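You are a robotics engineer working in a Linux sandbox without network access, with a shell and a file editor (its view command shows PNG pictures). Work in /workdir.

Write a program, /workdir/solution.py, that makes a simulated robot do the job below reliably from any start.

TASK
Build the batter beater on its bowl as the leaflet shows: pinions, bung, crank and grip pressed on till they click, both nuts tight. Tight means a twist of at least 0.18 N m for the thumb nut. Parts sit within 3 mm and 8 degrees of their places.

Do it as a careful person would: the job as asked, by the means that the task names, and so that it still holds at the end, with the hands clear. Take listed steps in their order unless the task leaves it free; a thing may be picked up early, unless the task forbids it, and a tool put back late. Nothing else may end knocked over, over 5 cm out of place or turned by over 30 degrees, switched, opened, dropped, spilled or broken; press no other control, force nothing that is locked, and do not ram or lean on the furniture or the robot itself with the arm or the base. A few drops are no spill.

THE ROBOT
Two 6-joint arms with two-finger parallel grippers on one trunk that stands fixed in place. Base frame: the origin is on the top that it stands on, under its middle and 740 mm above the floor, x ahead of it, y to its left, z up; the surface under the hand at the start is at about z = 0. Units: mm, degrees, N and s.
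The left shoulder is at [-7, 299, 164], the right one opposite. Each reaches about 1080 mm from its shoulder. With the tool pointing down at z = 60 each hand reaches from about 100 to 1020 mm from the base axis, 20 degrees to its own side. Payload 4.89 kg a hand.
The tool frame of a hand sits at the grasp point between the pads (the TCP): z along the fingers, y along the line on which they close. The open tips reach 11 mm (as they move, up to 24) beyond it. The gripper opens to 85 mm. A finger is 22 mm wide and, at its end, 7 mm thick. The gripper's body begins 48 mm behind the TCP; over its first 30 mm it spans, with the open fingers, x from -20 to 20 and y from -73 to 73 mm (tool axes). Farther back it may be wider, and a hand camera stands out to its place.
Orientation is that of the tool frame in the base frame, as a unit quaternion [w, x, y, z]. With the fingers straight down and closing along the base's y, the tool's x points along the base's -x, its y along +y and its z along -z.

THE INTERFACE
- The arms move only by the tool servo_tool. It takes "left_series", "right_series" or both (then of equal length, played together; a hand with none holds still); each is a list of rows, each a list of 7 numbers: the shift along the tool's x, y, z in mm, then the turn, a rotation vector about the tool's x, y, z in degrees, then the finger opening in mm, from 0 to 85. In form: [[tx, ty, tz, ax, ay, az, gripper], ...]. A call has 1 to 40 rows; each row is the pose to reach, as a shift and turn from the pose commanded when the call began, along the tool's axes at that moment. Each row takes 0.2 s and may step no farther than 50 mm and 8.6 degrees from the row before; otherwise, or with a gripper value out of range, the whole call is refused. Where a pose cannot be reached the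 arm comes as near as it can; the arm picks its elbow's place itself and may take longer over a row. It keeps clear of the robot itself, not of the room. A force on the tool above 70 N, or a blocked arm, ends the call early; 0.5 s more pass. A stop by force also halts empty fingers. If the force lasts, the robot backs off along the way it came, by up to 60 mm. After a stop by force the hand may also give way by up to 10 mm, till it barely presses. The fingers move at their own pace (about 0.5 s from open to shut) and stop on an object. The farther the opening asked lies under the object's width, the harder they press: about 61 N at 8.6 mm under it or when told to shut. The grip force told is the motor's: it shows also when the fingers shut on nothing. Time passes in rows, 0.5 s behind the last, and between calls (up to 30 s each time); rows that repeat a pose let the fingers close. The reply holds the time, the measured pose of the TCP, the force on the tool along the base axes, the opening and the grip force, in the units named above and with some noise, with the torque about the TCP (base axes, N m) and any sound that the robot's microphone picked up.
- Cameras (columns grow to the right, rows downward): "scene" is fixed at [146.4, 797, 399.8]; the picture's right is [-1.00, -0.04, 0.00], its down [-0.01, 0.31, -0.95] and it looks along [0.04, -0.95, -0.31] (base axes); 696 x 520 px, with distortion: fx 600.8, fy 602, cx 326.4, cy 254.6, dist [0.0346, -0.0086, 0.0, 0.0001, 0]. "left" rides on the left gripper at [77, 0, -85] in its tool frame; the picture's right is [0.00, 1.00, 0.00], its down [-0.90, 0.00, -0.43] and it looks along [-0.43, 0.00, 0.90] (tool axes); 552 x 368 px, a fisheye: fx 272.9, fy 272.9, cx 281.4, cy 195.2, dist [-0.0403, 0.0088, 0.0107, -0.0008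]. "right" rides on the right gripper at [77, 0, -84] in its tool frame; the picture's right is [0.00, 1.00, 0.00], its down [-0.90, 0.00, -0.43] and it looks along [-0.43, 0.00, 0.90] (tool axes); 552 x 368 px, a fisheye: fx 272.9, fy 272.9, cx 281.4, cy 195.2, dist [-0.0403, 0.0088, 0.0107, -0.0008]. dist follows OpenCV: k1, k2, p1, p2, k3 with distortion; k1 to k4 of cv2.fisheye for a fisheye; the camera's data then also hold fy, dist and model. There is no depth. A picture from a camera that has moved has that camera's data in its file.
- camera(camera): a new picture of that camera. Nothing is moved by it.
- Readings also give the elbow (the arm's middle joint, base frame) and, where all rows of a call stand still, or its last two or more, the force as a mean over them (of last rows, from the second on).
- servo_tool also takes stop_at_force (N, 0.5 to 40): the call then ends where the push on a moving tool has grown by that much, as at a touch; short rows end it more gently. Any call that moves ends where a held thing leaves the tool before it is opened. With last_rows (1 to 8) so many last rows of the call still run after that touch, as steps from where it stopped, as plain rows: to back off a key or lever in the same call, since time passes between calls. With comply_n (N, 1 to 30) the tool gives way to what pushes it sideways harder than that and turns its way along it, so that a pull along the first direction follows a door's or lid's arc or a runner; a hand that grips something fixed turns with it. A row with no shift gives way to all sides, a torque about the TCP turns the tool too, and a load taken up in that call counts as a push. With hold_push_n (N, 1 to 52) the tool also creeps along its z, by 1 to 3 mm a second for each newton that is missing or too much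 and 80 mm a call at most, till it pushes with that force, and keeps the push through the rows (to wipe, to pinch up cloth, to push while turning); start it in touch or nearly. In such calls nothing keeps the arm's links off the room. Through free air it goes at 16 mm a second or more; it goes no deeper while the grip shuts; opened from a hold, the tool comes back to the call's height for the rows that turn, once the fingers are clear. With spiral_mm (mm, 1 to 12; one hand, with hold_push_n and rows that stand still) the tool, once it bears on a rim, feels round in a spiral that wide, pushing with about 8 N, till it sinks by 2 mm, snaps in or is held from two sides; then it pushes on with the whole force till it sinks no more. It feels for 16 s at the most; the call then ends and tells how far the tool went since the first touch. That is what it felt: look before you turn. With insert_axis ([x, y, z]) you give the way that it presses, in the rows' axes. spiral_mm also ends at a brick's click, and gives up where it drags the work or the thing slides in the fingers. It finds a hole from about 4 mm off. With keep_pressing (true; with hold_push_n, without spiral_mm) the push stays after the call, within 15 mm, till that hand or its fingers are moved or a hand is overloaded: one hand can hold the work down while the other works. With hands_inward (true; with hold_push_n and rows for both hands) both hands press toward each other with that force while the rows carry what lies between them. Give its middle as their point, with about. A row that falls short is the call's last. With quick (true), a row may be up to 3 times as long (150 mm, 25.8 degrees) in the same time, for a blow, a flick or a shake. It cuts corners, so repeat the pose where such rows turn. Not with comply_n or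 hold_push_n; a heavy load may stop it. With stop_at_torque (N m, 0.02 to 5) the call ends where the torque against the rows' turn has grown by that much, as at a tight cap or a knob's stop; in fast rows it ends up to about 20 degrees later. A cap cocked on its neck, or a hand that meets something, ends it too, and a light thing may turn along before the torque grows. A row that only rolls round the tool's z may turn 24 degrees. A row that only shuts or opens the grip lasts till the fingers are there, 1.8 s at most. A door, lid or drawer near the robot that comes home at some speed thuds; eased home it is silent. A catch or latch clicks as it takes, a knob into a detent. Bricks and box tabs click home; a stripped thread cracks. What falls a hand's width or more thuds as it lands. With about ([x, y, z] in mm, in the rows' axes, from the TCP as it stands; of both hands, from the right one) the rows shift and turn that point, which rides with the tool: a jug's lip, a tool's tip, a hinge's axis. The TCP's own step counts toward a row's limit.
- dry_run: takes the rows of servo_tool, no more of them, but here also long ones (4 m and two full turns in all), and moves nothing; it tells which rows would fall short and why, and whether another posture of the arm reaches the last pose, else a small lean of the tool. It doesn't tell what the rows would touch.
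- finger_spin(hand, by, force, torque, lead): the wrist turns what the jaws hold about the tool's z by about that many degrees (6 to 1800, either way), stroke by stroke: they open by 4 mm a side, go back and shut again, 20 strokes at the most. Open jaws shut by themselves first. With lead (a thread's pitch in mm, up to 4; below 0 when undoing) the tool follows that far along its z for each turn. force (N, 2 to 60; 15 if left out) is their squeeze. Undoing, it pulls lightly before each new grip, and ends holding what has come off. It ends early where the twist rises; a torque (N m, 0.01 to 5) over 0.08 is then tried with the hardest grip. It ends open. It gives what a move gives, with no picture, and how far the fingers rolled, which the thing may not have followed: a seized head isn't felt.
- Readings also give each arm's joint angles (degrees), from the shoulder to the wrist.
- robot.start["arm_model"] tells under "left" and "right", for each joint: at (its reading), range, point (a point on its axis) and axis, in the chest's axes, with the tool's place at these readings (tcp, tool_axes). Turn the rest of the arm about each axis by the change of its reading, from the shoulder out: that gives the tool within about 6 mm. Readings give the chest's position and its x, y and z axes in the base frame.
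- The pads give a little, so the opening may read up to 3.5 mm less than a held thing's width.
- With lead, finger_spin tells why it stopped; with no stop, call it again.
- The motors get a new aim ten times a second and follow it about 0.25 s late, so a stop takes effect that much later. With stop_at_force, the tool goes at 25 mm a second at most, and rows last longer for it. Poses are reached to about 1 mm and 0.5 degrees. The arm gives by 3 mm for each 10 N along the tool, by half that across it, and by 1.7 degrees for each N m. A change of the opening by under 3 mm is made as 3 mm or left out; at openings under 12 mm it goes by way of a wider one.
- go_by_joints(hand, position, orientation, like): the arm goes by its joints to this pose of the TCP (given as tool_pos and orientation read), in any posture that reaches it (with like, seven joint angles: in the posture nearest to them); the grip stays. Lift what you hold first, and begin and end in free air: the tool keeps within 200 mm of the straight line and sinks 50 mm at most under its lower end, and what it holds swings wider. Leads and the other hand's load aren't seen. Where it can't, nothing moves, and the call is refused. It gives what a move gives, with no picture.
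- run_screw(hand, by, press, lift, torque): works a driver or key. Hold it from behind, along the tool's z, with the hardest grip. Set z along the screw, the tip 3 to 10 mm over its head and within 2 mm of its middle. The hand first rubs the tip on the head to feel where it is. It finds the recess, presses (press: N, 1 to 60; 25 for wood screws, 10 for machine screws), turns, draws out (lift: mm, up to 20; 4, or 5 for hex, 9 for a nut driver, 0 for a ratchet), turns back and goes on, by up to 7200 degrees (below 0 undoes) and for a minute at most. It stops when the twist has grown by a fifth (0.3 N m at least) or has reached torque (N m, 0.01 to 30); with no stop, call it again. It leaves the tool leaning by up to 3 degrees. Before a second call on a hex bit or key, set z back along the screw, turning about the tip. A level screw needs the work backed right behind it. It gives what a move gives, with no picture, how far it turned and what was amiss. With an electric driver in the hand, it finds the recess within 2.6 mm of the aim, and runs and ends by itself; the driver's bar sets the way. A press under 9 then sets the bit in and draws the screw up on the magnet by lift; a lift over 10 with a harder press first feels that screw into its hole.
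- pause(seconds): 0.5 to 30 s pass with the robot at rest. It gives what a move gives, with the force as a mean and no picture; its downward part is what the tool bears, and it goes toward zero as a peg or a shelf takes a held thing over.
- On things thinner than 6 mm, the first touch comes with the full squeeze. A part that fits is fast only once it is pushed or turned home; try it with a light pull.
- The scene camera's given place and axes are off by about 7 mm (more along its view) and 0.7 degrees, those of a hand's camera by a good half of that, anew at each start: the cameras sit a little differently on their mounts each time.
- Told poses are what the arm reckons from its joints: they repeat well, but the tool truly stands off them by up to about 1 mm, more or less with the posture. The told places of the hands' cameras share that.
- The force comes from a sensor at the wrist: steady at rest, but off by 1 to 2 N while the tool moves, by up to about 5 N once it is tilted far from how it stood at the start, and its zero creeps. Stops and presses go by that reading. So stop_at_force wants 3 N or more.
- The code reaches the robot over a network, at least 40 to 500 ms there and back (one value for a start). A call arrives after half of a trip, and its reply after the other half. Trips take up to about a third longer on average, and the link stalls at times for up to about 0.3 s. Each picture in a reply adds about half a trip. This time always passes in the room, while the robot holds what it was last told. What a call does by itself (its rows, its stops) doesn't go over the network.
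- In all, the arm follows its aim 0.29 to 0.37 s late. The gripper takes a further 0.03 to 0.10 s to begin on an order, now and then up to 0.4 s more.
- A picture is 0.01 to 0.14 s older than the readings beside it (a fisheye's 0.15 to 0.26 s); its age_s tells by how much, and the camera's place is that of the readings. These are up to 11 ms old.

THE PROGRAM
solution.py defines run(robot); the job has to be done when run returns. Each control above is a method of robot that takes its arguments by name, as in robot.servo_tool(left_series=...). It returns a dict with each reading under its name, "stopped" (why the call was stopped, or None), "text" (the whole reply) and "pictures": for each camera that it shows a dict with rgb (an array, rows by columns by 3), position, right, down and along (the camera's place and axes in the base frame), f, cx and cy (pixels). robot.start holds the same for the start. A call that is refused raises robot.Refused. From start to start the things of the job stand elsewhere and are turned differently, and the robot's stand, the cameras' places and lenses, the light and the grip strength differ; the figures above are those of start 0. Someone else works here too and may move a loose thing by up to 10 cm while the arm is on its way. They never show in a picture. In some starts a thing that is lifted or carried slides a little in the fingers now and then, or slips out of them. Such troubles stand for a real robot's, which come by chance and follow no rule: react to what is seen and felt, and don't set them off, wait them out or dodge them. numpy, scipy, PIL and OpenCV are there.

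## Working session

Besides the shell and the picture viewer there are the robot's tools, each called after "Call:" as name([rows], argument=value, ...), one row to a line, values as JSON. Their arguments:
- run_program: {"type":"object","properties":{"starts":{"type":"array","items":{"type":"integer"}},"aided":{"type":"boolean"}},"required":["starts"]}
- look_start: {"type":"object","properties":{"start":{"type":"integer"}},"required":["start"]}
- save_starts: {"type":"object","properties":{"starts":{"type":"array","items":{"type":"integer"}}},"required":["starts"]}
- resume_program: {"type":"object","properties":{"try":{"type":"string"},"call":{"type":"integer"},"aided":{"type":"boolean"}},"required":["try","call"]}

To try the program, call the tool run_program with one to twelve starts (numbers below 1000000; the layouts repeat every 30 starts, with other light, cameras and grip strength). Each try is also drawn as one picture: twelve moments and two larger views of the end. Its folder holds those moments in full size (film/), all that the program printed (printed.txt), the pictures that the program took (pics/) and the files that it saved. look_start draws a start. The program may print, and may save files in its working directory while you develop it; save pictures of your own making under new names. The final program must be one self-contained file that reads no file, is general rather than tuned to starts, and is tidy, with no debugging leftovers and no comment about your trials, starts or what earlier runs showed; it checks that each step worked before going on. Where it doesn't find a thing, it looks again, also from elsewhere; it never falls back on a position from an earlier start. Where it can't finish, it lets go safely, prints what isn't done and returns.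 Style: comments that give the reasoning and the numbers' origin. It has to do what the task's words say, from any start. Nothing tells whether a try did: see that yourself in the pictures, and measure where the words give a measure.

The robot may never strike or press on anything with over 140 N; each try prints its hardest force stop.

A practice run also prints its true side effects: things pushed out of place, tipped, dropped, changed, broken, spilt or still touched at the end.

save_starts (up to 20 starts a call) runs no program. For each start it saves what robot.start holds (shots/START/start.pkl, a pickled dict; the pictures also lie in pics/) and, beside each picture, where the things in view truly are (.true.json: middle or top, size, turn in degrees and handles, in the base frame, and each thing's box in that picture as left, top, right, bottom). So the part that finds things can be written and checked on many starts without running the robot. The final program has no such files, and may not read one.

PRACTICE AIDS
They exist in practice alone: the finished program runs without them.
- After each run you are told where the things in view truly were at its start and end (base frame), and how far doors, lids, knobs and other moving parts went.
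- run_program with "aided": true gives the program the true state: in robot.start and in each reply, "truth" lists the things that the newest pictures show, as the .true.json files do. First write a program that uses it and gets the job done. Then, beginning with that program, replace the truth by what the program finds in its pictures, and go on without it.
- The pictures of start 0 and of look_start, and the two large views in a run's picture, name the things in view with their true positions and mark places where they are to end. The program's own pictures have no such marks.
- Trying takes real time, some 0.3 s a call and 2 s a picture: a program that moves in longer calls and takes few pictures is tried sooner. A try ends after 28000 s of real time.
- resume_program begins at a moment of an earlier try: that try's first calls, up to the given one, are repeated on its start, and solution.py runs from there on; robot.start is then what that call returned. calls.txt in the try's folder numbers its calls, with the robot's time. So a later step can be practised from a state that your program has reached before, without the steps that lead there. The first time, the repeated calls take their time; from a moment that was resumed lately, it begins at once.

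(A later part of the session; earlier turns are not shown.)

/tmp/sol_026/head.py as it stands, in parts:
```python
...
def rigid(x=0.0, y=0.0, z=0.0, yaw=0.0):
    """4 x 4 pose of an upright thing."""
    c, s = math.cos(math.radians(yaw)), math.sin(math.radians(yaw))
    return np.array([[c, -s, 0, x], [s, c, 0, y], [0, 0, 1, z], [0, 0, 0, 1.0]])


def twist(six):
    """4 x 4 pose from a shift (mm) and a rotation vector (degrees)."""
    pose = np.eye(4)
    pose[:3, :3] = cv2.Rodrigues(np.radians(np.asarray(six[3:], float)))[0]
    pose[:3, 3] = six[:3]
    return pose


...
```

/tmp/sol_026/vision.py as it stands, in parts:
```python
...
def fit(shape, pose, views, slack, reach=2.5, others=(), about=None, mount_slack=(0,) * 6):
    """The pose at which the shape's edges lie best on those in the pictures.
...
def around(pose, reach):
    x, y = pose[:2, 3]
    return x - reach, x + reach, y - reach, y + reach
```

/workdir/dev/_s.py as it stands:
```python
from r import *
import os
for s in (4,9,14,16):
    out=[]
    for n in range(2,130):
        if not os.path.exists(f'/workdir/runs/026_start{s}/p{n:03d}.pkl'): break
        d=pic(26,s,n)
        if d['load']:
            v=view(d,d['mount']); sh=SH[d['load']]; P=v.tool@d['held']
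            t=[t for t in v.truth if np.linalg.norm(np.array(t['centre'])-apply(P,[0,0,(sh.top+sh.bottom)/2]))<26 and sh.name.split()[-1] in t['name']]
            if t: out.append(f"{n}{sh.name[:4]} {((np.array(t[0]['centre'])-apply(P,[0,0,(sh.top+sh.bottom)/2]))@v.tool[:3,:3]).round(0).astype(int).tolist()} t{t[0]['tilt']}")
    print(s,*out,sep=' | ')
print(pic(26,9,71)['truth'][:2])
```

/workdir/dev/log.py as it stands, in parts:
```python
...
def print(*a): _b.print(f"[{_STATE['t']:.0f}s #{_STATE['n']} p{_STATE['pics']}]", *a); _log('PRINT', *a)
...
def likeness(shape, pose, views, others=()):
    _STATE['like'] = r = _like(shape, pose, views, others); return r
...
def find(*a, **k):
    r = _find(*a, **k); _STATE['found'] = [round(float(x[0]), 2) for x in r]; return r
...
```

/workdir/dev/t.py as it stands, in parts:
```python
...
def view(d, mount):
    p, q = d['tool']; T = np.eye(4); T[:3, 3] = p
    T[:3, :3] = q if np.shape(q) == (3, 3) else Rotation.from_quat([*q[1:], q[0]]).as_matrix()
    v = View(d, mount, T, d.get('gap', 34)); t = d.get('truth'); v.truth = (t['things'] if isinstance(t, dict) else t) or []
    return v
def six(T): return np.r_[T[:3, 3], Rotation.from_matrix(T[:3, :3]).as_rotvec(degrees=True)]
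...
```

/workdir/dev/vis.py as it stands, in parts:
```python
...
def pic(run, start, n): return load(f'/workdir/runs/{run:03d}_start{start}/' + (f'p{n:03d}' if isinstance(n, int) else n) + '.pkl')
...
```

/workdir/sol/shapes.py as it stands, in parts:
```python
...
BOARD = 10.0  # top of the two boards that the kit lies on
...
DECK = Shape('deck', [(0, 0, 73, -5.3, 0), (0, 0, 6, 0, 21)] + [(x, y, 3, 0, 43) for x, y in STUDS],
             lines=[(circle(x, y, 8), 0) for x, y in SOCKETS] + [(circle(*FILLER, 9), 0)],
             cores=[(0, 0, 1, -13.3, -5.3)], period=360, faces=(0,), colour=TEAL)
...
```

```bash
cd /workdir && cat sol/shapes.py sol/vision.py
```

```text
# ---------------------------------------------------------------- shapes of the parts

def circle(x, y, r):
    a = np.linspace(0, 2 * np.pi, int(np.clip(4 * r, 16, 120)), endpoint=False)
    return np.stack([x + r * np.cos(a), y + r * np.sin(a)], 1), np.stack([-np.sin(a), np.cos(a)], 1)


def strokes(pairs, spacing=1.5):
    """Points and directions along straight lines, given by their ends."""
    points, directions = [], []
    for a, b in np.asarray(pairs, float):
        length = np.linalg.norm(b - a)
        count = max(1, round(length / spacing))
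        points += [a + (b - a) * (i + 0.5) / count for i in range(count)]
        directions += [(b - a) / length] * count
    return np.array(points), np.array(directions)


def teeth(count, first, root, tip, root_width, tip_width):
    """Outline of a gear whose teeth taper straight from root to tip; one points at the angle `first`."""
    corners = np.array([[root, -root_width / 2], [tip, -tip_width / 2], [tip, tip_width / 2], [root, root_width / 2]])
    ring = np.vstack([corners @ rigid(yaw=first + 360 * i / count)[:2, :2].T for i in range(count)])
    return strokes(list(zip(ring, np.roll(ring, -1, 0))))


@dataclass(eq=False)
class Shape:
    """A rigid thing in its own frame: upright drums and bores (x, y, radius, bottom, top), and other level edges."""
    name: str
    drums: list
    bores: list = field(default_factory=list)
    lines: list = field(default_factory=list)  # ((points, directions), height)
    cores: list = field(default_factory=list)  # drums that fill the other outlines: they hide, but show no edge
    period: float = 0.0  # degrees after which it looks the same again; 0 if it is round
    faces: tuple = ()  # heights of the level edges by which it is searched for; its top, if none are given
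    colour: tuple = ((-180, 180), (0, 1), (0, 1))  # ranges of hue (degrees), saturation and brightness
    least: float = 0.5  # likeness from which it counts as seen

    def __post_init__(self):
        rims = [(circle(x, y, r), z) for x, y, r, *ends in self.drums + self.bores for z in ends] + self.lines
        self.points = np.vstack([np.c_[p, np.full(len(p), z)] for (p, _), z in rims])
        self.directions = np.vstack([np.c_[d, np.zeros(len(d))] for (_, d), _ in rims])
        self.solids = np.array(self.drums + self.cores, float)
        self.bottom, self.top = self.solids[:, 3].min(), max(self.solids[:, 4].max(), self.points[:, 2].max())
        self.radius = float(np.hypot(self.points[:, 0], self.points[:, 1]).max())
        self.faces = self.faces or (self.top,)

    def edges(self, eye):
        """Points and directions of the edges that show from `eye`, with the flanks of the drums."""
        points, directions = [self.points], [self.directions]
        for x, y, r, low, high in self.drums:
            away = math.hypot(eye[0] - x, eye[1] - y)
            heights = np.arange(low + 1.5, high - 1, 2.0)
            if away > 2 * r and len(heights):
                toward, aside = math.atan2(eye[1] - y, eye[0] - x), math.acos(r / away)
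                for a in (toward - aside, toward + aside):
                    points.append(np.c_[np.tile([x + r * math.cos(a), y + r * math.sin(a)], (len(heights), 1)), heights])
                    directions.append(np.tile([0, 0, 1.0], (len(heights), 1)))
        points, directions = np.vstack(points), np.vstack(directions)
        shown = ~self.hides(points, eye, -0.15)
        return points[shown], directions[shown]

    def hides(self, points, eye, margin):
        """Which of the points lie behind this shape, grown by margin, for the eye (all in its frame)."""
        start, axes = points[:, :2] @ [1, 1j], self.solids[:, :2] @ [1, 1j]
        level, rise = complex(*eye[:2]) - start + 1e-9, eye[2] - points[:, 2] + 1e-9
        along = (axes - start[:, None]) / level[:, None]  # real part: where on its way to the eye a ray passes an axis
        ray, solid = np.nonzero(np.abs(along.imag) < (self.solids[:, 2] + margin) / np.abs(level)[:, None])
        _, _, radius, low, high = self.solids[solid].T
        first, last = np.sort(np.clip((np.stack([low + 0.02, high - 0.02]) - points[ray, 2]) / rise[ray], 0, 1), 0)
        passes = along[ray, solid]
        hit = (last > first) & (np.abs((np.clip(passes.real, first, last) - passes) * level[ray]) < radius + margin)
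        ray, low, high = ray[hit], low[hit], high[hit]
        ends, blocked = start[ray] + np.stack([first[hit], last[hit]]) * level[ray], np.ones(len(ray), bool)
        for x, y, r, bottom, top in self.bores:
            blocked &= (high <= bottom) | (low >= top) | (np.abs(ends - complex(x, y)).max(0) >= r - margin)
        return np.bincount(ray[blocked], minlength=len(points)) > 0


def round_part(name, steps, bore=None, **more):
    """A turned part from its (radius, bottom, top) steps."""
    bores = [(0, 0, bore, min(s[1] for s in steps), max(s[2] for s in steps))] if bore else []
    return Shape(name, [(0, 0, *step) for step in steps], bores, **more)


def joined(base, parts):
    """One shape from base and the (shape, pose) parts on it. Teeth only hide, since a gear may have turned."""
    drums, bores, lines, cores = list(base.drums), list(base.bores), list(base.lines), list(base.cores)
    for shape, pose in parts:
        for own, new in ((shape.drums, drums), (shape.bores, bores), (shape.cores, cores)):
            new += [(*apply(pose, [x, y, 0])[:2], r, low + pose[2, 3], high + pose[2, 3]) for x, y, r, low, high in own]
        if shape in (GEAR, PINION):
            cores.append((*pose[:2, 3], np.abs(shape.points[:, :2]).max(), pose[2, 3], pose[2, 3] + shape.faces[0]))
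        else:
            turn = pose[:2, :2].T
            lines += [((points @ turn + pose[:2, 3], directions @ turn), z + pose[2, 3]) for (points, directions), z in shape.lines]
    return replace(base, drums=drums, bores=bores, lines=lines, cores=cores)


# Wide enough for a colour cast, the hand's shadow and some glare; they only tell apart parts of like outline.
TEAL, YELLOW = ((140, 215), (0.15, 1), (0, 1)), ((32, 70), (0.3, 1), (0, 1))
RED, ORANGE, BROWN = ((-30, 12), (0.2, 1), (0, 1)), ((12, 34), (0.45, 1), (0, 1)), ((12, 36), (0.25, 1), (0, 1))
METAL, BLACK = ((-180, 180), (0, 0.4), (0.2, 1)), ((-180, 180), (0, 0.45), (0, 0.65))
SOCKETS, STUDS, FILLER, CRANK_PIN = [(0, 34), (0, -34)], [(46, 0), (-46, 0)], (-40, -33), (0, -48.3)
BOARD = 10.0  # top of the two boards that the kit lies on
HALF_CIRCLES = [(p[k], d[k]) for x in (46, -46) for p, d in [circle(x, 0, 13)] for k in [np.abs(p[:, 0]) > 46]]

# Sizes in mm, measured on the parts. Each frame is turned as the leaflet's view from above shows the part; its
# origin is under the part's axis, but the deck's is on its top face.
BOWL = Shape('bowl', [(x, y, 7.5, 6, 20) for x, y in SOCKETS], [(x, y, 3.3, 6, 20) for x, y in SOCKETS],
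             lines=[(circle(0, 0, 70.5), 88), (circle(0, 0, 67.6), 88)], cores=[(0, 0, 1, 0, 6)], period=180, faces=(88,))
WHISK = round_part('whisk', [(6.4, 66, 80), (3.9, 80, 97.5), (2.9, 97.5, 107.8)], lines=[(circle(0, 0, 4.3), 19)],
                   cores=[(0, 0, 2.5, 0, 18)], faces=(19, 66, 80, 97.5, 107.8), colour=BLACK, least=0.4)
WHISK_TIP = Shape('whisk tip', [], lines=[(circle(0, 0, 2.9), 18.8)], cores=[(0, 0, 2.9, 17.8, 18.8)], colour=METAL,
                  least=0.2)  # in the deck's frame, and only its top face, since its flanks mirror
DECK = Shape('deck', [(0, 0, 73, -5.3, 0), (0, 0, 6, 0, 21)] + [(x, y, 3, 0, 43) for x, y in STUDS],
             lines=[(circle(x, y, 8), 0) for x, y in SOCKETS] + [(circle(*FILLER, 9), 0)],
             cores=[(0, 0, 1, -13.3, -5.3)], period=360, faces=(0,), colour=TEAL)
BUSH = round_part('bush', [(7, 0, 5.7), (9.8, 5.7, 14.1)], 4.8, colour=YELLOW)
BUNG = round_part('bung', [(8.3, 0, 7.6), (11.9, 7.6, 17)], colour=ORANGE)
WASHER = round_part('washer', [(10.8, 0, 9.2)], 6.7, colour=METAL)
GEAR = Shape('drive gear', [(0, 0, 10, 10, 16.5), (0, 0, 6, 16.5, 43), (0, 0, 4.75, 43, 56)],
             lines=[(teeth(18, 90, 18.8, 24, 4.2, 1.6), 10)], cores=[(0, 0, 21, 0, 10)], period=20, faces=(10,),
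             colour=METAL, least=0.33)
PINION = Shape('pinion', [], [(0, 0, 3.25, 0, 10.2)], lines=[(teeth(10, 0, 9.25, 13.6, 2.1, 1), 10.2)],
               cores=[(0, 0, 11, 0, 10.2)], period=36, colour=YELLOW, least=0.3)
POST = round_part('post', [(7.9, 0, 27.3)], 3.6, colour=BLACK)
BRIDGE = Shape('bridge', [], [(x, y, 3.3, 0, 9) for x, y in STUDS] + [(0, 0, 6.2, 0, 9)],
               lines=[(line, z) for z in (0, 9) for line in HALF_CIRCLES + [strokes([[(-46, y), (46, y)] for y in (13, -13)])]],
               cores=[(x, 0, 13, 0, 9) for x in np.linspace(-46, 46, 24)], period=180, colour=TEAL)
NUT = round_part('thumb nut', [(8, 0, 5), (12.65, 5, 14)], 3.3, colour=RED)
CRANK = Shape('crank', [(0, 0, 9.8, 0, 14), (*CRANK_PIN, 9, 0, 9), (*CRANK_PIN, 2.8, 9, 23.8)], [(0, 0, 4.8, 0, 14)],
              lines=[(strokes([[(x, -9), (x, -41)] for x in (6.75, -6.75)]), z) for z in (2, 9)],
              cores=[(0, y, 6.75, 2, 9) for y in np.linspace(-14, -42, 10)], period=360, faces=(9, 14), colour=BLACK)
GRIP = Shape('grip', [], lines=[(circle(0, 0, r), z) for r, z in ((9.7, 0), (9.9, 15.4), (11.6, 29), (7, 33.3))],
             cores=[(0, 0, *step) for step in ((9.5, 0, 19), (10.2, 19, 23), (11.2, 23, 29), (7, 29, 33.3))],
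             faces=(0, 29), colour=BROWN, least=0.4)


# ---------------------------------------------------------------- seeing

FINGER_TIP = 24.0  # how far the tips reach beyond the TCP when they are no more than 25 mm apart


def faint(colours):
    """Slope (levels per pixel) under which an edge counts for little: that of the boards' grain, 4 % of the light."""
    return 0.04 * (colours.mean(-1) + 30)


def tip_reach(gap):
    """The tips draw back on an arc as they open, to 11 mm at 85 mm."""
    return float(np.interp(gap, [25, 38, 45, 60, 85], [FINGER_TIP, 22.2, 21.2, 18.5, 11]))


class View:
    """A picture of a hand's fisheye camera. `mount` is shared by all its pictures: true pose = told pose @ mount."""

    def __init__(self, picture, mount, tool, gap):
        self.picture, self.mount, self.tool, self.gap = picture, mount, tool, gap
        self.rgb = cv2.GaussianBlur(picture['rgb'].astype(np.float32), (0, 0), 0.6)
        u, _, v = np.linalg.svd(np.stack([picture[axis] for axis in ('right', 'down', 'along')], 1))
        self.told = np.eye(4)
        self.told[:3, :3], self.told[:3, 3] = u @ v, picture['position']

    @property
    def frame(self):
        return self.told @ self.mount

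    def project(self, points, frame=None):
        frame = self.frame if frame is None else frame
        x, y, z = np.moveaxis((points - frame[:3, 3]) @ frame[:3, :3], -1, 0)
        off_axis = np.hypot(x, y)
        angle = np.arctan2(off_axis, z)
        scale = angle * np.polyval([*self.picture['dist'][::-1], 1], angle ** 2) / np.maximum(off_axis, 1e-9)
        return np.stack([self.picture['cx'] + self.picture['f'] * x * scale, self.picture['cy'] + self.picture['fy'] * y * scale], -1)

    def sample(self, pixels):
        """Colours at an array of rows by columns by (u, v)."""
        return cv2.remap(self.rgb, pixels.astype(np.float32), None, cv2.INTER_CUBIC, borderMode=cv2.BORDER_REPLICATE)

    def shows(self, points):
        """Which points are inside the picture's bright circle and not behind the gripper."""
        u, v = np.moveaxis(self.project(points), -1, 0)
        rows, columns = self.rgb.shape[:2]
        shown = (u > 4) & (u < columns - 5) & (v > 4) & (v < rows - 5)
        shown &= np.hypot(u - self.picture['cx'], v - self.picture['cy']) < 0.97 * self.picture['f']
        back = np.linalg.inv(self.tool)
        eye, local = apply(back, self.frame[:3, 3]), apply(back, points)
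        for x in (11.5, 0, -11.5):  # front, middle and back of the 22 mm wide fingers
            at = eye + (local - eye) * np.clip((eye[0] - x) / np.maximum(eye[0] - local[..., :1], 1e-6), 0, 1)
            behind_tip = tip_reach(self.gap) + 1 - at[..., 2]
            outward = np.abs(at[..., 1]) - self.gap / 2
            thick = np.interp(behind_tip, [0, 20, 21, 37, 38], [9, 9, 16, 16, 70])  # finger, knuckle, linkage
            shown &= ~((at[..., 0] < 11.6) & (behind_tip > 0) & (((outward > -1) & (outward < thick)) | (at[..., 2] < -40)))
        return shown

    def edges(self, shape, pose, others=()):
        """The shape's edges in this picture: points in its frame, their pixels and unit normals there."""
        eye = self.frame[:3, 3]
        local, directions = shape.edges(apply(np.linalg.inv(pose), eye))
        points = apply(pose, local)
        shown = self.shows(points)
        for other, place in others:
            back = np.linalg.inv(place)
            shown &= ~other.hides(apply(back, points), apply(back, eye), 0.5)
        pixels = self.project(points[shown])
        along = self.project(apply(pose, local[shown] + directions[shown])) - pixels
        along /= np.linalg.norm(along, axis=1, keepdims=True) + 1e-9
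        return local[shown], pixels, along[:, ::-1] * [1, -1]

    def nearest_edges(self, pixels, normals, reach):
        """How far along each normal the best colour edge within reach (pixels) lies, and a weight for it."""
        steps = np.arange(-reach - 1, reach + 1.01, 0.5)
        line = pixels[:, None] + steps[:, None] * normals[:, None]
        aside = (normals[:, ::-1] * [1, -1])[:, None]
        profile = sum(self.sample(line + k * aside) for k in (-0.8, 0, 0.8)) / 3
        slope, steps = np.linalg.norm(profile[:, 2:] - profile[:, :-2], axis=2), steps[1:-1]
        before, middle, after = slope[:, :-2], slope[:, 1:-1], slope[:, 2:]
        merit = ((middle >= before) & (middle >= after)) * np.sqrt(middle) * np.exp(-(steps[1:-1] / reach) ** 2)
        best = np.arange(len(pixels)), merit.argmax(1)
        between = 0.5 * (before[best] - after[best]) / np.minimum(before[best] - 2 * middle[best] + after[best], -1e-6)
        weight = (merit[best] > 0) * middle[best] ** 2 / (middle[best] ** 2 + (1.5 * faint(profile.mean(1))) ** 2)
        return steps[1:-1][best[1]] + 0.5 * np.clip(between, -1, 1), weight

    def agreement(self, pixels, normals):
        """Per edge point: near 1 where the picture has an edge that runs the same way, about 0 by chance."""
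        aside = normals[:, ::-1] * [1, -1]
        a, b, c, d = np.moveaxis(self.sample(pixels[:, None] + 0.5 * np.stack([normals, -normals, aside, -aside], 1)), 1, 0)
        across, along = ((a - b) ** 2).sum(1), ((c - d) ** 2).sum(1)
        return (across - along) / (across + along + faint((a + b) / 2) ** 2)


def likeness(shape, pose, views, others=()):
    """Mean agreement of the shape's edges with the pictures; a handful of points alone can't make it high."""
    total, count = 0.0, 10
    for view in views:
        _, pixels, normals = view.edges(shape, pose, others)
        if len(pixels):
            total, count = total + view.agreement(pixels, normals).sum(), count + len(pixels)
    return total / count


def fit(shape, pose, views, slack, reach=2.5, others=(), about=None, mount_slack=(0,) * 6):
    """The pose at which the shape's edges lie best on those in the pictures.

    slack is the error to expect in the given pose (mm along the axes of the frame `about`, by default its own, then
    degrees about them; 0 holds a value), reach the error in pixels. With mount_slack the camera's mount is fitted
    too, and changed in place.
    """
    about = pose if about is None else about
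    within = np.linalg.inv(about) @ pose
    prior = np.array([*slack, *mount_slack], float)
    free = np.flatnonzero(prior)
    values, mount = np.zeros(12), views[0].mount.copy()
    for window in [w for w in (12, 8, 5, 3.5) if w <= reach] + [min(reach, 2.5), 1.5, 1.5, 1.0]:
        found = []
        for view in views:
            local, pixels, normals = view.edges(shape, about @ twist(values[:6]) @ within, others)
            if len(pixels):
                offsets, weights = view.nearest_edges(pixels, normals, window)
                found.append((view, local, pixels + offsets[:, None] * normals, normals, weights))
        if not found:
            break

        def misses(v):
            place, change = about @ twist(v[:6]) @ within, twist(v[6:])
            return np.concatenate([((view.project(apply(place, local), view.told @ mount @ change) - seen) * normals).sum(1)
                                   for view, local, seen, normals, _ in found])

        miss = misses(values)
        slopes = np.stack([(misses(values + 0.01 * np.eye(12)[i]) - miss) / 0.01 for i in free], 1)
        strength, step = np.concatenate([item[4] for item in found]), np.zeros(len(free))
        for _ in range(5):
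            # Cauchy weights shut out edges of other things; a pixel's error is taken as 0.5, as neighbours err alike.
            weight = strength / (1 + ((miss + slopes @ step) / (0.3 * window)) ** 2) / 0.5 ** 2
            step = -np.linalg.solve(slopes.T @ (weight[:, None] * slopes) + np.diag(prior[free] ** -2),
                                    slopes.T @ (weight * miss) + values[free] / prior[free] ** 2)
        values[free] += step
        if any(mount_slack):
            views[0].mount[:] = mount @ twist(values[6:])
    return about @ twist(values[:6]) @ within


def level_edges(views, z, xs, ys):
    """The edges of the level plane at z as complex numbers of twice their angle, so that dark on light and light
    on dark add up. Only what truly lies at this height falls on the same place in pictures from different sides."""
    plane = np.stack([*np.meshgrid(xs, ys), np.full((len(ys), len(xs)), z)], -1)
    total, count = 0, 0
    for view in views:
        flat, shown = view.sample(view.project(plane)), view.shows(plane)
        dy, dx = np.gradient(flat, axis=(0, 1))
        xx, yy, xy = (dx * dx).sum(2), (dy * dy).sum(2), (dx * dy).sum(2)
        total, count = total + shown * (xx - yy + 2j * xy) / (xx + yy + faint(flat) ** 2), count + shown
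    return (total / np.maximum(count, 1)).astype(np.complex64)


def turns(shape):
    """Yaws through the shape's period, so close that its farthest point moves by 3 mm (172 = 3 mm x 180 / pi)."""
    return np.linspace(0, shape.period, max(1, round(shape.period * shape.radius / 172)), endpoint=False)


def candidates(shape, views, z, area, count):
    """Upright poses at height z within area (x0, x1, y0, y1) where the edges of the shape's faces match best."""
    pad = math.ceil(shape.radius) + 2
    xs, ys = (np.arange(math.floor(low) - pad, high + pad) for low, high in (area[:2], area[2:]))
    size = [fft.next_fast_len(len(v)) for v in (ys, xs)]
    spectra = {face: fft.fft2(level_edges(views, z + face, xs, ys), size) for face in shape.faces}
    points, directions = shape.points[:, :2] @ [1, 1j], shape.directions[:, :2] @ [1, 1j]
    best, best_yaw = np.full(size, -np.inf), np.zeros(size)
    for yaw in turns(shape):
        turn, product = np.exp(1j * math.radians(yaw)), 0
        for face, spectrum in spectra.items():
            stencil, on_face = np.zeros(size, np.complex64), shape.points[:, 2] == face
            cells = points[on_face] * turn
            np.add.at(stencil, (np.rint(cells.imag).astype(int), np.rint(cells.real).astype(int)), (1j * directions[on_face] * turn) ** 2)
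            product = product + spectrum * fft.fft2(stencil).conj()
        match = fft.ifft2(product).real
        best_yaw[match > best] = yaw
        best = np.maximum(best, match)
    best, poses = best[pad:len(ys) - pad, pad:len(xs) - pad].copy(), []
    for _ in range(count):
        row, column = np.unravel_index(best.argmax(), best.shape)
        if best[row, column] > 0:
            poses.append(rigid(xs[pad + column], ys[pad + row], z, best_yaw[pad + row, pad + column]))
        cv2.circle(best, (int(column), int(row)), 3, 0.0, -1)
    return poses


def has_colour(shape, pose, views):
    """Whether the shape's broad faces have its colour in one of the pictures (in another they may glare)."""
    broad = shape.solids[shape.solids[:, 2] > 0.7 * shape.solids[:, 2].max()]
    points = apply(pose, [(x + 0.75 * r * c, y + 0.75 * r * s, top) for x, y, r, _, top in broad
                          for c, s in map(heading, range(0, 360, 30))])
    (hue_low, hue_high), *others = shape.colour
    for view in views:
        colours = view.sample(view.project(points)[None])[0][view.shows(points)]
        if len(colours):
            hue, *rest = cv2.cvtColor(np.clip(np.median(colours, 0)[None, None] / 255, 0, 1), cv2.COLOR_RGB2HSV)[0, 0]
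            if (hue - hue_low) % 360 <= hue_high - hue_low and all(low <= v <= high for v, (low, high) in zip(rest, others)):
                return True
    return False


def find(shape, views, heights, area, others=(), count=8):
    """(likeness, pose) wherever the shape is seen upright with its bottom at one of the heights, the best first."""
    found = []
    for z in heights:
        for pose in candidates(shape, views, z - shape.bottom, area, count):
            if shape.period and shape.radius > 70:  # a rim alone doesn't tell the turn
                pose = max((pose @ rigid(yaw=yaw) for yaw in turns(shape)), key=lambda p: likeness(shape, p, views, others))
            pose = fit(shape, pose, views, (1.5, 1.5, 0, 0, 0, 3 * bool(shape.period)), 3.5, others)
            score = likeness(shape, pose, views, others)
            if score > shape.least and has_colour(shape, pose, views):
                found.append((score, pose))
    found.sort(key=lambda item: -item[0])
    return [(score, pose) for i, (score, pose) in enumerate(found) if all(apart(pose, p) > 15 for _, p in found[:i])]


def around(pose, reach):
    x, y = pose[:2, 3]
    return x - reach, x + reach, y - reach, y + reach
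```

```bash
cd /workdir && for s in 31 32 35; do echo "--- $s"; grep -v '^  [lr] \|^  pic\|^  dry' runs/028_start$s/log.txt | cut -c1-220 | head -40; done; cat p.sh; cat dev/sum.py | head -60
```

```text
--- 31
* calibrated [0.0, 0.0, 0.0, 0.0, 0.0, 0.0] deck False [([52.0, 216.0, 39.0], -88.0, 0)]
* calibrated [0.0, 0.0, 0.0, 0.0, 0.0, 0.0] deck False [([52.0, 216.0, 39.0], -88.0, 0)]
* calibrated [4.47, 3.88, 2.2, -0.43, 0.07, -0.14] deck [52.34, 215.95, 23.3, 0.0, 0.0, 1.76] [([52.0, 216.0, 39.0], -88.0, 0)]
-- find_work
-- search_work
* work True [174.66, -27.33, 0.08, -0.02, -0.0, 1.85] like 0.83 [([174.0, -27.0, 44.0], -88.0, 0)]
-- make_room
* work True [174.88, -27.02, 0.24, -0.05, 0.02, 1.66] like 0.87 [([174.0, -27.0, 44.0], -88.0, 0)]
==== whisk (0, 34) t=66 #38
-- take
* survey deck [52.2, 215.6, 23.3] 2 0.82 | whisk [194.0, 175.1, 10.0] 0 0.53 | whisk [191.1, 265.1, 10.0] 0 0.48
* grasp [90. -0.]
Traceback (most recent call last):
  File "solution.py", line 1186, in run
    try: _run(_Spy(robot))
         ~~~~^^^^^^^^^^^^^
  File "solution.py", line 1100, in run
    job.build()
    ~~~~~~~~~^^
  File "solution.py", line 1088, in build
    self.do(right, ON_BOWL)
    ~~~~~~~^^^^^^^^^^^^^^^^
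  File "solution.py", line 1073, in do
    place, self.screwed = persist(6, self.put_on, hand, step), 0.0
                          ~~~~~~~^^^^^^^^^^^^^^^^^^^^^^^^^^^^
  File "solution.py", line 571, in persist
    return action(*arguments)
  File "solution.py", line 1157, in g
    r = f(self, *a, **k)
  File "solution.py", line 1047, in put_on
    self.take(hand, step)
    ~~~~~~~~~^^^^^^^^^^^^
  File "solution.py", line 1157, in g
    r = f(self, *a, **k)
  File "solution.py", line 827, in take
    hand.move(*[goal(0)] * 3 * (np.linalg.norm(goal(0)[:3] - hand.pose[:3]) > 0.8), 0)
               ~~~~~~~~~~~~~~^~~~~~~~~~~~~~~~~~~~~~~~~~~~~~~~~~~~~~~~~~~~~~~~~~~~~
TypeError: can't multiply sequence by non-int of type 'numpy.bool'

--- 32
* calibrated [0.0, 0.0, 0.0, 0.0, 0.0, 0.0] deck False [([53.0, 215.0, 39.0], -92.0, 0)]
* calibrated [0.0, 0.0, 0.0, 0.0, 0.0, 0.0] deck False [([53.0, 215.0, 39.0], -92.0, 0)]
* calibrated [0.0, 0.0, 0.0, 0.0, 0.0, 0.0] deck False [([53.0, 215.0, 39.0], -92.0, 0)]
* calibrated [-1.12, 7.22, 1.21, -0.34, 0.37, 0.34] deck [53.15, 214.88, 23.3, 0.0, 0.0, -1.72] [([53.0, 215.0, 39.0], -92.0, 0)]
-- find_work
-- search_work
* work True [152.68, -21.16, -0.09, 0.05, 0.0, 3.9] like 0.78 [([153.0, -21.0, 44.0], -86.0, 0)]
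-- make_room
* work True [152.85, -21.15, 0.13, 0.04, 0.02, 3.99] like 0.89 [([153.0, -21.0, 44.0], -86.0, 0)]
* work False [152.85, -21.15, 0.13, 0.04, 0.02, 3.99] like 0.08 [([167.0, -20.0, 44.0], -86.0, 0)]
-- search_work
* work True [167.11, -19.66, -0.31, 0.05, 0.06, 3.78] like 0.89 [([167.0, -20.0, 44.0], -86.0, 0)]
==== whisk (0, 34) t=95 #54
-- take
* survey deck [52.8, 215.6, 23.3] -2 0.81 | whisk [194.7, 256.4, 10.0] 0 0.51 | whisk [192.0, 166.3, 10.0] 0 0.49
* grasp [90. -0.]
Traceback (most recent call last):
  File "solution.py", line 1186, in run
    try: _run(_Spy(robot))
         ~~~~^^^^^^^^^^^^^
  File "solution.py", line 1100, in run
    job.build()
    ~~~~~~~~~^^
  File "solution.py", line 1088, in build
    self.do(right, ON_BOWL)
    ~~~~~~~^^^^^^^^^^^^^^^^
  File "solution.py", line 1073, in do
    place, self.screwed = persist(6, self.put_on, hand, step), 0.0
                          ~~~~~~~^^^^^^^^^^^^^^^^^^^^^^^^^^^^
  File "solution.py", line 571, in persist
    return action(*arguments)
  File "solution.py", line 1157, in g
    r = f(self, *a, **k)
  File "solution.py", line 1047, in put_on
    self.take(hand, step)
    ~~~~~~~~~^^^^^^^^^^^^
  File "solution.py", line 1157, in g
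    r = f(self, *a, **k)
  File "solution.py", line 827, in take
    hand.move(*[goal(0)] * 3 * (np.linalg.norm(goal(0)[:3] - hand.pose[:3]) > 0.8), 0)
--- 35
* calibrated [0.0, 0.0, 0.0, 0.0, 0.0, 0.0] deck False [([54.0, 215.0, 39.0], -89.0, 0)]
* calibrated [0.0, 0.0, 0.0, 0.0, 0.0, 0.0] deck False [([54.0, 215.0, 39.0], -89.0, 0)]
* calibrated [0.0, 0.0, 0.0, 0.0, 0.0, 0.0] deck False [([54.0, 215.0, 39.0], -89.0, 0)]
* calibrated [-4.01, 3.68, 0.89, -0.76, 0.21, 0.15] deck [54.58, 213.9, 23.3, 0.0, 0.0, 0.75] [([54.0, 215.0, 39.0], -89.0, 0)]
-- find_work
-- search_work
* work True [179.22, 1.14, 0.01, 0.16, 0.0, -6.35] like 0.77 [([179.0, 1.0, 44.0], -97.0, 0)]
-- make_room
* work True [179.14, 0.93, -0.15, 0.22, 0.03, -6.99] like 0.85 [([179.0, 1.0, 44.0], -97.0, 0)]
==== whisk (0, 34) t=98 #48
-- take
* survey deck [53.8, 214.9, 23.3] 1 0.80 | whisk [194.0, 261.0, 10.0] 0 0.55 | whisk [195.1, 170.9, 10.0] 0 0.51
* grasp [90. -0.]
Traceback (most recent call last):
  File "solution.py", line 1186, in run
    try: _run(_Spy(robot))
         ~~~~^^^^^^^^^^^^^
  File "solution.py", line 1100, in run
    job.build()
    ~~~~~~~~~^^
  File "solution.py", line 1088, in build
    self.do(right, ON_BOWL)
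    ~~~~~~~^^^^^^^^^^^^^^^^
  File "solution.py", line 1073, in do
    place, self.screwed = persist(6, self.put_on, hand, step), 0.0
                          ~~~~~~~^^^^^^^^^^^^^^^^^^^^^^^^^^^^
  File "solution.py", line 571, in persist
    return action(*arguments)
  File "solution.py", line 1157, in g
    r = f(self, *a, **k)
  File "solution.py", line 1047, in put_on
    self.take(hand, step)
    ~~~~~~~~~^^^^^^^^^^^^
  File "solution.py", line 1157, in g
    r = f(self, *a, **k)
  File "solution.py", line 827, in take
    hand.move(*[goal(0)] * 3 * (np.linalg.norm(goal(0)[:3] - hand.pose[:3]) > 0.8), 0)
               ~~~~~~~~~~~~~~^~~~~~~~~~~~~~~~~~~~~~~~~~~~~~~~~~~~~~~~~~~~~~~~~~~~~
TypeError: can't multiply sequence by non-int of type 'numpy.bool'

#!/bin/bash
# run a python snippet from stdin with the dev helpers loaded
cd /workdir/dev && (echo "from r import *"; cat) > /workdir/dev/_s.py && python _s.py
"""short digest of runs: python sum.py 26"""
import sys, glob, re, numpy as np
for d in sorted(glob.glob(f'/workdir/runs/{int(sys.argv[1]):03d}_start*')):
    if len(sys.argv) > 2 and d.split('start')[1] not in sys.argv[2:]: continue
    out = []; cur = None; grip = 0
    for ln in open(d + '/log.txt'):
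        if ln.startswith('===='):
            cur = dict(name=ln[5:].split(' (')[0].split()[-1], pecks=0, z=[], ev=[], strokes=0, mz=0); out.append(cur)
        elif cur is None: continue
        elif ln.startswith('  lined'): cur['pecks'] += 1
        elif ln.startswith('* held'): cur['z'].append(eval(ln[7:ln.index(']') + 1]))
        elif ln.startswith('PRINT') and 'built' not in ln: cur['ev'].append('!' + ln[6:].strip().replace('Trying again: ', '')[:60])
        elif ln.startswith('Traceback'): cur['ev'].append('!CRASH')
        elif ln.startswith('* work False'): cur['ev'].append('lost')
        elif ln.startswith('* grasp') and abs(float(ln[9:].strip('[] \n').split()[1])) > 1: cur['ev'].append('p')
        elif ln.startswith('  l ') or ln.startswith('  r '):
            m = re.search(r"gap \S+ (\S+)", ln); grip = max(grip, float(m[1]) if m[1] != 'None' else 0)
            if 'snap' in ln:
                m = re.search(r"hold_push_n': (\d+)", ln); cur['ev'].append('snap' + (m[1] if m else '0'))
            elif 'heard' in ln: cur['ev'].append(re.search(r"'heard': '([^']*)", ln)[1])
            if 'stop_at_torque' in ln: cur['strokes'] += 1
            if cur['name'] == 'nut': cur['mz'] = max(cur['mz'], float(re.search(r'Mz (\S+)', ln)[1]))
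            if 'out of' in ln or 'short' in ln: cur['ev'].append('SHORT')
    def f(c):
        s = f"{c['name']}:{c['pecks']}"
        if c['z']:
            z = np.array(c['z'])[:, :3]; dz = z[-1] - z[0]
            if np.abs(dz).max() > 1.8 or abs(z[-1][0]) > 2.5: s += f' slid{dz[[0, 2]].round().tolist()}x{z[-1][0]:.0f}'
        if c['strokes']: s += f" {c['strokes']}x{c['mz']}"
        return ' '.join([s] + c['ev'])
    print(d.split('/')[-1], f'grip {grip:.0f}', '|', ' | '.join(map(f, out)))
```

```bash
cd /workdir && cat dev/r.py | head -80; cat dev/ed.py; grep -n 'pic p\|calibrated' runs/028_start32/log.txt | head -24
```

```text
"""views of a logged run"""
from t import *
import t as _t
exec(open('/workdir/sol/task.py').read(), _t._m.__dict__)
globals().update({k: v for k, v in _t._m.__dict__.items() if not k.startswith('__')})
SH = {s.name: s for s in (BOWL, WHISK, DECK, BUSH, BUNG, WASHER, GEAR, PINION, POST, BRIDGE, NUT, CRANK, GRIP)}
def rv(run, start, n):
    d = pic(run, start, n); v = view(d, d['mount']); v.d = d
    v.load = (SH[d['load']], v.tool @ d['held']) if d['load'] else None
    v.built = [(SH[k], p) for k, p in d['built']]; v.work = d['work']
    v.model = joined(DECK, v.built) if d['base'] == 'deck' else BOWL
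    return v
def tip(v, half=45, size=380, items=(), label=None, gamma=0.8, dz=24):
    return overlay(v, list(items), centre=v.project(apply(v.tool, [0, 0, dz])), half=half, size=size, label=label, gamma=gamma)
def mk(v):
    j=Job.__new__(Job); j.base=DECK if v.d['base']=='deck' else BOWL; j.work=v.work; j.built=v.built
    h=Hand.__new__(Hand); h.frame=v.tool; h.pose=tool_pose(v.tool,-135); h.load=None
    if v.load:
        h.load=next(s for s in ON_BOWL+ON_DECK if s.shape is v.load[0]); h.held=v.d['held']
    return j,h
"""tiny edit helper: f = F('sol/task.py'); f.rep(old, new); f.between(a, b, new); f.save()"""
class F:
    def __init__(self, p): self.p = '/workdir/' + p; self.s = open(self.p).read()
    def rep(self, old, new, cnt=1):
        assert self.s.count(old) == cnt, (self.s.count(old), old)
        self.s = self.s.replace(old, new); return self
    def between(self, a, b, new):
        i = self.s.index(a); j = self.s.index(b, i); self.s = self.s[:i] + new + self.s[j:]; return self
    def save(self): open(self.p, 'w').write(self.s)
6:  pic p000 #6
8:  pic p001 #8
10:  pic p002 #10
12:  pic p003 #12
14:  pic p004 #14
15:* calibrated [0.0, 0.0, 0.0, 0.0, 0.0, 0.0] deck False [([53.0, 215.0, 39.0], -92.0, 0)]
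17:  pic p005 #16
19:  pic p006 #18
21:  pic p007 #20
23:  pic p008 #22
25:  pic p009 #24
26:* calibrated [0.0, 0.0, 0.0, 0.0, 0.0, 0.0] deck False [([53.0, 215.0, 39.0], -92.0, 0)]
28:  pic p010 #26
30:  pic p011 #28
32:  pic p012 #30
34:  pic p013 #32
36:  pic p014 #34
37:* calibrated [0.0, 0.0, 0.0, 0.0, 0.0, 0.0] deck False [([53.0, 215.0, 39.0], -92.0, 0)]
39:  pic p015 #36
41:  pic p016 #38
43:  pic p017 #40
45:  pic p018 #42
47:  pic p019 #44
48:* calibrated [-1.12, 7.22, 1.21, -0.34, 0.37, 0.34] deck [53.15, 214.88, 23.3, 0.0, 0.0, -1.72] [([53.0, 215.0, 39.0], -92.0, 0)]
```

```bash
cd /workdir && cat dev/t.py | head -70; ./p.sh <<'E'
import time
for run,starts in ((28,(31,32,33,35,36,37,38,40)),):
  for s in starts:
    try: ds=[pic(run,s,n) for n in range(5)]
    except Exception as e: print(s,e); continue
    for mode in ('old','seq'):
        mount=np.eye(4); vs=[view(d,mount) for d in ds]
        for v in vs: v.mount=mount
        deck=find(DECK,vs[:1],[BOARD],around(rigid(90,215),160),count=2)[0][1]
        t=time.time()
        if mode=='old':
            deck=fit(DECK,deck,vs[1:],(5,5,0,0,0,5),12,mount_slack=(4,4,6,.6,.6,.6))
        else:
            for c in (2,3,4,5):
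                deck=fit(DECK,deck,vs[1:c],(5,5,0,0,0,5),12,mount_slack=(4,4,6,.6,.6,.6))
        print(s,mode,six(mount),six(deck)[:2],[round(float(likeness(DECK,deck,[v])),2) for v in vs],round(time.time()-t,1))
E
```

```text
"""offline test helpers"""
import sys, time; sys.path.insert(0, '/workdir/dev')
from vis import *
import types
_m = types.ModuleType('solv'); sys.modules['solv'] = _m
exec(''.join(open(f'/workdir/sol/{n}.py').read() for n in ('head', 'motion', 'shapes', 'vision')), _m.__dict__)
globals().update({k: v for k, v in _m.__dict__.items() if not k.startswith('__')})
np.set_printoptions(precision=2, suppress=True, linewidth=200)
def view(d, mount):
    p, q = d['tool']; T = np.eye(4); T[:3, 3] = p
    T[:3, :3] = q if np.shape(q) == (3, 3) else Rotation.from_quat([*q[1:], q[0]]).as_matrix()
    v = View(d, mount, T, d.get('gap', 34)); t = d.get('truth'); v.truth = (t['things'] if isinstance(t, dict) else t) or []
    return v
def six(T): return np.r_[T[:3, 3], Rotation.from_matrix(T[:3, :3]).as_rotvec(degrees=True)]
def true(v, name): return [t for t in v.truth if name in t['name']]
def overlay(v, items, centre=None, half=None, size=380, label=None, others=(), draw=True, gamma=1):
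    if centre is None:
        uv = v.project(apply(items[0][1], items[0][0].points)); centre = (uv.min(0)+uv.max(0))/2; half = half or (uv.max(0)-uv.min(0)).max()*0.6+3
    s = size/(2*half); M = np.array([[s, 0, size/2-s*centre[0]], [0, s, size/2-s*centre[1]]])
    im = cv2.warpAffine(np.ascontiguousarray(v.picture['rgb'][..., ::-1]), M, (size, size), flags=cv2.INTER_CUBIC)
    if gamma != 1: im = (255*(im/255.)**gamma).astype(np.uint8)
    for sh, pose in items if draw else []:
        _, px, n = v.edges(sh, pose, others)
        if not len(px): continue
        for p, a in zip(px, v.agreement(px, n)):
            q = (M[:, :2] @ p+M[:, 2])*16; cv2.circle(im, (int(q[0]), int(q[1])), 18, (0, 255, 0) if a > 0.4 else (255, 0, 255), -1, cv2.LINE_AA, 4)
    if label: cv2.putText(im, label, (4, 14), 0, 0.45, (0, 255, 255), 1)
    return im
STARTS20 = (16, 9, 3, 4, 22, 25, 12, 17)
KIT = [(BUSH, 5, -164), (BUSH, 5, -230), (PINION, 63, -164), (PINION, 63, -230), (POST, 121, -164), (POST, 121, -230), (NUT, 5, -296), (NUT, 63, -296),
       (WASHER, 121, -296), (GEAR, 188, -168), (GRIP, 185, -238), (BUNG, 185, -298), (CRANK, 258, -180)]
def kit(s): return [(sh, rigid(x, y+(50 if s == 4 else 0), 10)) for sh, x, y in KIT]
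def left20(s):
    mount = np.eye(4); V = [view(pic(20, s, n), mount) for n in range(9, 13)]
    sel = [(sh, P) for sh, P in kit(s) if sh in (BUSH, POST, NUT, WASHER, BUNG)]
    ALL = Shape('all', [(x+P[0, 3], y+P[1, 3], r, a, b) for sh, P in sel for x, y, r, a, b in sh.drums], [(x+P[0, 3], y+P[1, 3], r, a, b) for sh, P in sel for x, y, r, a, b in sh.bores])
    best = []
    for dx in (-4, 0, 4):
        for dy in (-4, 0, 4):
            mount[:] = twist([dx, dy, 0, 0, 0, 0]); fit(ALL, rigid(z=10), V[:2], (0.01, 0, 0, 0, 0, 0), reach=5, mount_slack=(4, 4, 4, .6, .6, .6)); best.append((likeness(ALL, rigid(z=10), V[:2]), mount.copy()))
    mount[:] = max(best, key=lambda b: b[0])[1]
    fit(ALL, rigid(z=10), V, (0.01, 0, 0, 0, 0, 0), reach=8, mount_slack=(4, 4, 4, .6, .6, .6))
    return V
def left0():
    mount = np.eye(4); V = [view(pic(11, 0, f'cal{i}'), mount) for i in range(5)]
    D = fit(DECK, rigid(156, -13.5, 93.5, 2), V, (5, 5, 0.01, 0, 0, 5), reach=12, mount_slack=(4, 4, 6, .6, .6, .6))
    return mount, D
31 old [-4.75  2.91  1.36 -0.18  1.95  1.03] [ 53.89 213.8 ] [0.39, 0.76, 0.66, 0.13, 0.2] 0.1
31 seq [ 5.04  4.06  2.25 -0.41 -0.05 -0.16] [ 52.55 215.95] [0.82, 0.8, 0.77, 0.79, 0.77] 0.2
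32 old [-8.8   3.36 -0.47 -0.81  2.16  1.35] [ 53.41 212.56] [0.43, 0.76, 0.73, 0.12, 0.16] 0.1
32 seq [-0.68  7.73  1.29 -0.16  0.29  0.23] [ 53.25 214.91] [0.79, 0.78, 0.78, 0.8, 0.8] 0.2
33 old [ 1.98 -0.61 -5.35 -0.09  0.44  0.4 ] [ 53.82 218.62] [0.77, 0.78, 0.79, 0.78, 0.76] 0.1
33 seq [ 2.08 -0.6  -5.33 -0.09  0.35  0.6 ] [ 53.81 218.64] [0.77, 0.78, 0.79, 0.77, 0.76] 0.2
35 old [-9.25  0.05 -0.6  -1.36  1.56  0.84] [ 54.26 212.03] [0.41, 0.71, 0.71, 0.08, 0.13] 0.1
35 seq [-2.9   6.98  1.91  0.01 -0.1  -0.03] [ 54.74 214.33] [0.75, 0.74, 0.78, 0.75, 0.76] 0.2
36 old [-5.08  1.96  6.04 -0.    0.07  0.12] [ 53.31 200.12] [0.75, 0.74, 0.74, 0.78, 0.69] 0.1
36 seq [-5.11  1.96  6.04 -0.    0.08  0.13] [ 53.31 200.11] [0.75, 0.74, 0.74, 0.78, 0.69] 0.2
37 old [-0.09  3.67  1.04 -0.02  0.06 -0.31] [ 51.87 199.43] [0.78, 0.77, 0.79, 0.81, 0.76] 0.1
37 seq [-0.08  3.68  1.04 -0.01  0.05 -0.31] [ 51.87 199.43] [0.78, 0.77, 0.79, 0.81, 0.76] 0.2
38 old [-0.47  1.35 -9.54 -0.22  0.22  0.18] [ 51.85 199.93] [0.79, 0.76, 0.77, 0.75, 0.77] 0.1
38 seq [-0.44  1.36 -9.54 -0.22  0.2   0.22] [ 51.85 199.93] [0.78, 0.76, 0.77, 0.75, 0.77] 0.2
40 old [-1.14  0.26 -3.72 -0.55  0.01 -0.07] [ 52.98 187.51] [0.77, 0.8, 0.77, 0.75, 0.76] 0.1
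40 seq [-1.15  0.22 -3.72 -0.56  0.02 -0.09] [ 52.98 187.51] [0.77, 0.8, 0.77, 0.75, 0.76] 0.2
```

```bash
cd /workdir && ./p.sh <<'E'
rng=np.random.default_rng(0)
res={'seq':[], 'find':[]}
for s in (31,32,33,35,36,37,38,40):
    ds=[pic(28,s,n) for n in range(5)]
    mount=np.eye(4); vs=[view(d,mount) for d in ds]
    deck=find(DECK,vs[:1],[BOARD],around(rigid(90,215),160),count=2)[0][1]
    for c in (2,3,4,5,5): deck=fit(DECK,deck,vs[1:c],(5,5,0,0,0,5),12,mount_slack=(4,4,6,.6,.6,.6))
    M=mount.copy(); told=[v.told@M for v in vs]
    for k in range(8):
        e=np.r_[rng.normal(0,[6,6,8]),rng.normal(0,.6,3)]; E=twist(e)
        for v,t in zip(vs,told): v.told=t@np.linalg.inv(E)
        for mode in res:
            mount[:]=np.eye(4)
            f=find(DECK,vs[:1],[BOARD],around(rigid(90,215),160),count=2)
            if not f: res[mode].append((s,e.round(1),'nofind')); continue
            d=f[0][1]
            if mode=='seq':
                for c in (2,3,4,5): d=fit(DECK,d,vs[1:c],(5,5,0,0,0,5),12,mount_slack=(4,4,6,.6,.6,.6))
            else:
                for c in (2,3,3,4,4,5,5): d=fit(DECK,d,vs[1:c],(5,5,0,0,0,5),12,mount_slack=(4,4,6,.6,.6,.6))
            err=six(np.linalg.inv(E)@mount); L=[round(float(likeness(DECK,d,[v])),2) for v in vs[1:]]
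            res[mode].append((s,e.round(1),'ok' if np.abs(err[:3]).max()<0.6 else ('BAD',err.round(1),L)))
for m,r in res.items():
    print(m,sum(x[2]=='ok' for x in r),len(r))
    for x in r:
        if x[2]!='ok': print('  ',x)
E
```

```text
seq 53 64
   (32, array([-2.6, -7. , 13.9, -0.3,  0.2, -0.2]), 'nofind')
   (32, array([ 9.5,  7.9,  5.1, -1.3,  0. ,  0.4]), ('BAD', array([ -8.5, -11.5,  -5.4,   0. ,   0.2,  -0.3]), [0.78, 0.07, 0.02, 0.01]))
   (32, array([ 6. , -3.7, 14.6, -0.8, -0.4,  0.6]), 'nofind')
   (33, array([ 4.2, -4.6, 11.4,  0.4,  0.5,  0.7]), 'nofind')
   (35, array([  1.9,  -2.2, -15.2,  -0.1,  -0.5,   0.6]), 'nofind')
   (35, array([-3.2, -1.4, 14.5, -0. ,  0.1, -0.9]), 'nofind')
   (36, array([ 0.8, 13.9, -6.3,  0.3, -0.1,  0.3]), 'nofind')
   (37, array([ -1.3,  -3.2, -23.5,   0.1,  -0.6,  -0.6]), 'nofind')
   (40, array([ 1.9, -6.4,  9.5, -1. , -0.6,  0.1]), 'nofind')
   (40, array([ 10.1,   3.7, -12.2,   1.2,  -0.2,  -0.5]), 'nofind')
   (40, array([ 4.4,  8.2, -8.8, -0.4,  0.6,  0.4]), 'nofind')
find 53 64
   (32, array([-2.6, -7. , 13.9, -0.3,  0.2, -0.2]), 'nofind')
   (32, array([ 9.5,  7.9,  5.1, -1.3,  0. ,  0.4]), ('BAD', array([-11. , -12. ,  -5.8,   0.1,   0.6,  -0.1]), [0.78, 0.08, 0.02, 0.08]))
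   (32, array([ 6. , -3.7, 14.6, -0.8, -0.4,  0.6]), 'nofind')
   (33, array([ 4.2, -4.6, 11.4,  0.4,  0.5,  0.7]), 'nofind')
   (35, array([  1.9,  -2.2, -15.2,  -0.1,  -0.5,   0.6]), 'nofind')
   (35, array([-3.2, -1.4, 14.5, -0. ,  0.1, -0.9]), 'nofind')
   (36, array([ 0.8, 13.9, -6.3,  0.3, -0.1,  0.3]), 'nofind')
   (37, array([ -1.3,  -3.2, -23.5,   0.1,  -0.6,  -0.6]), 'nofind')
   (40, array([ 1.9, -6.4,  9.5, -1. , -0.6,  0.1]), 'nofind')
   (40, array([ 10.1,   3.7, -12.2,   1.2,  -0.2,  -0.5]), 'nofind')
   (40, array([ 4.4,  8.2, -8.8, -0.4,  0.6,  0.4]), 'nofind')
```

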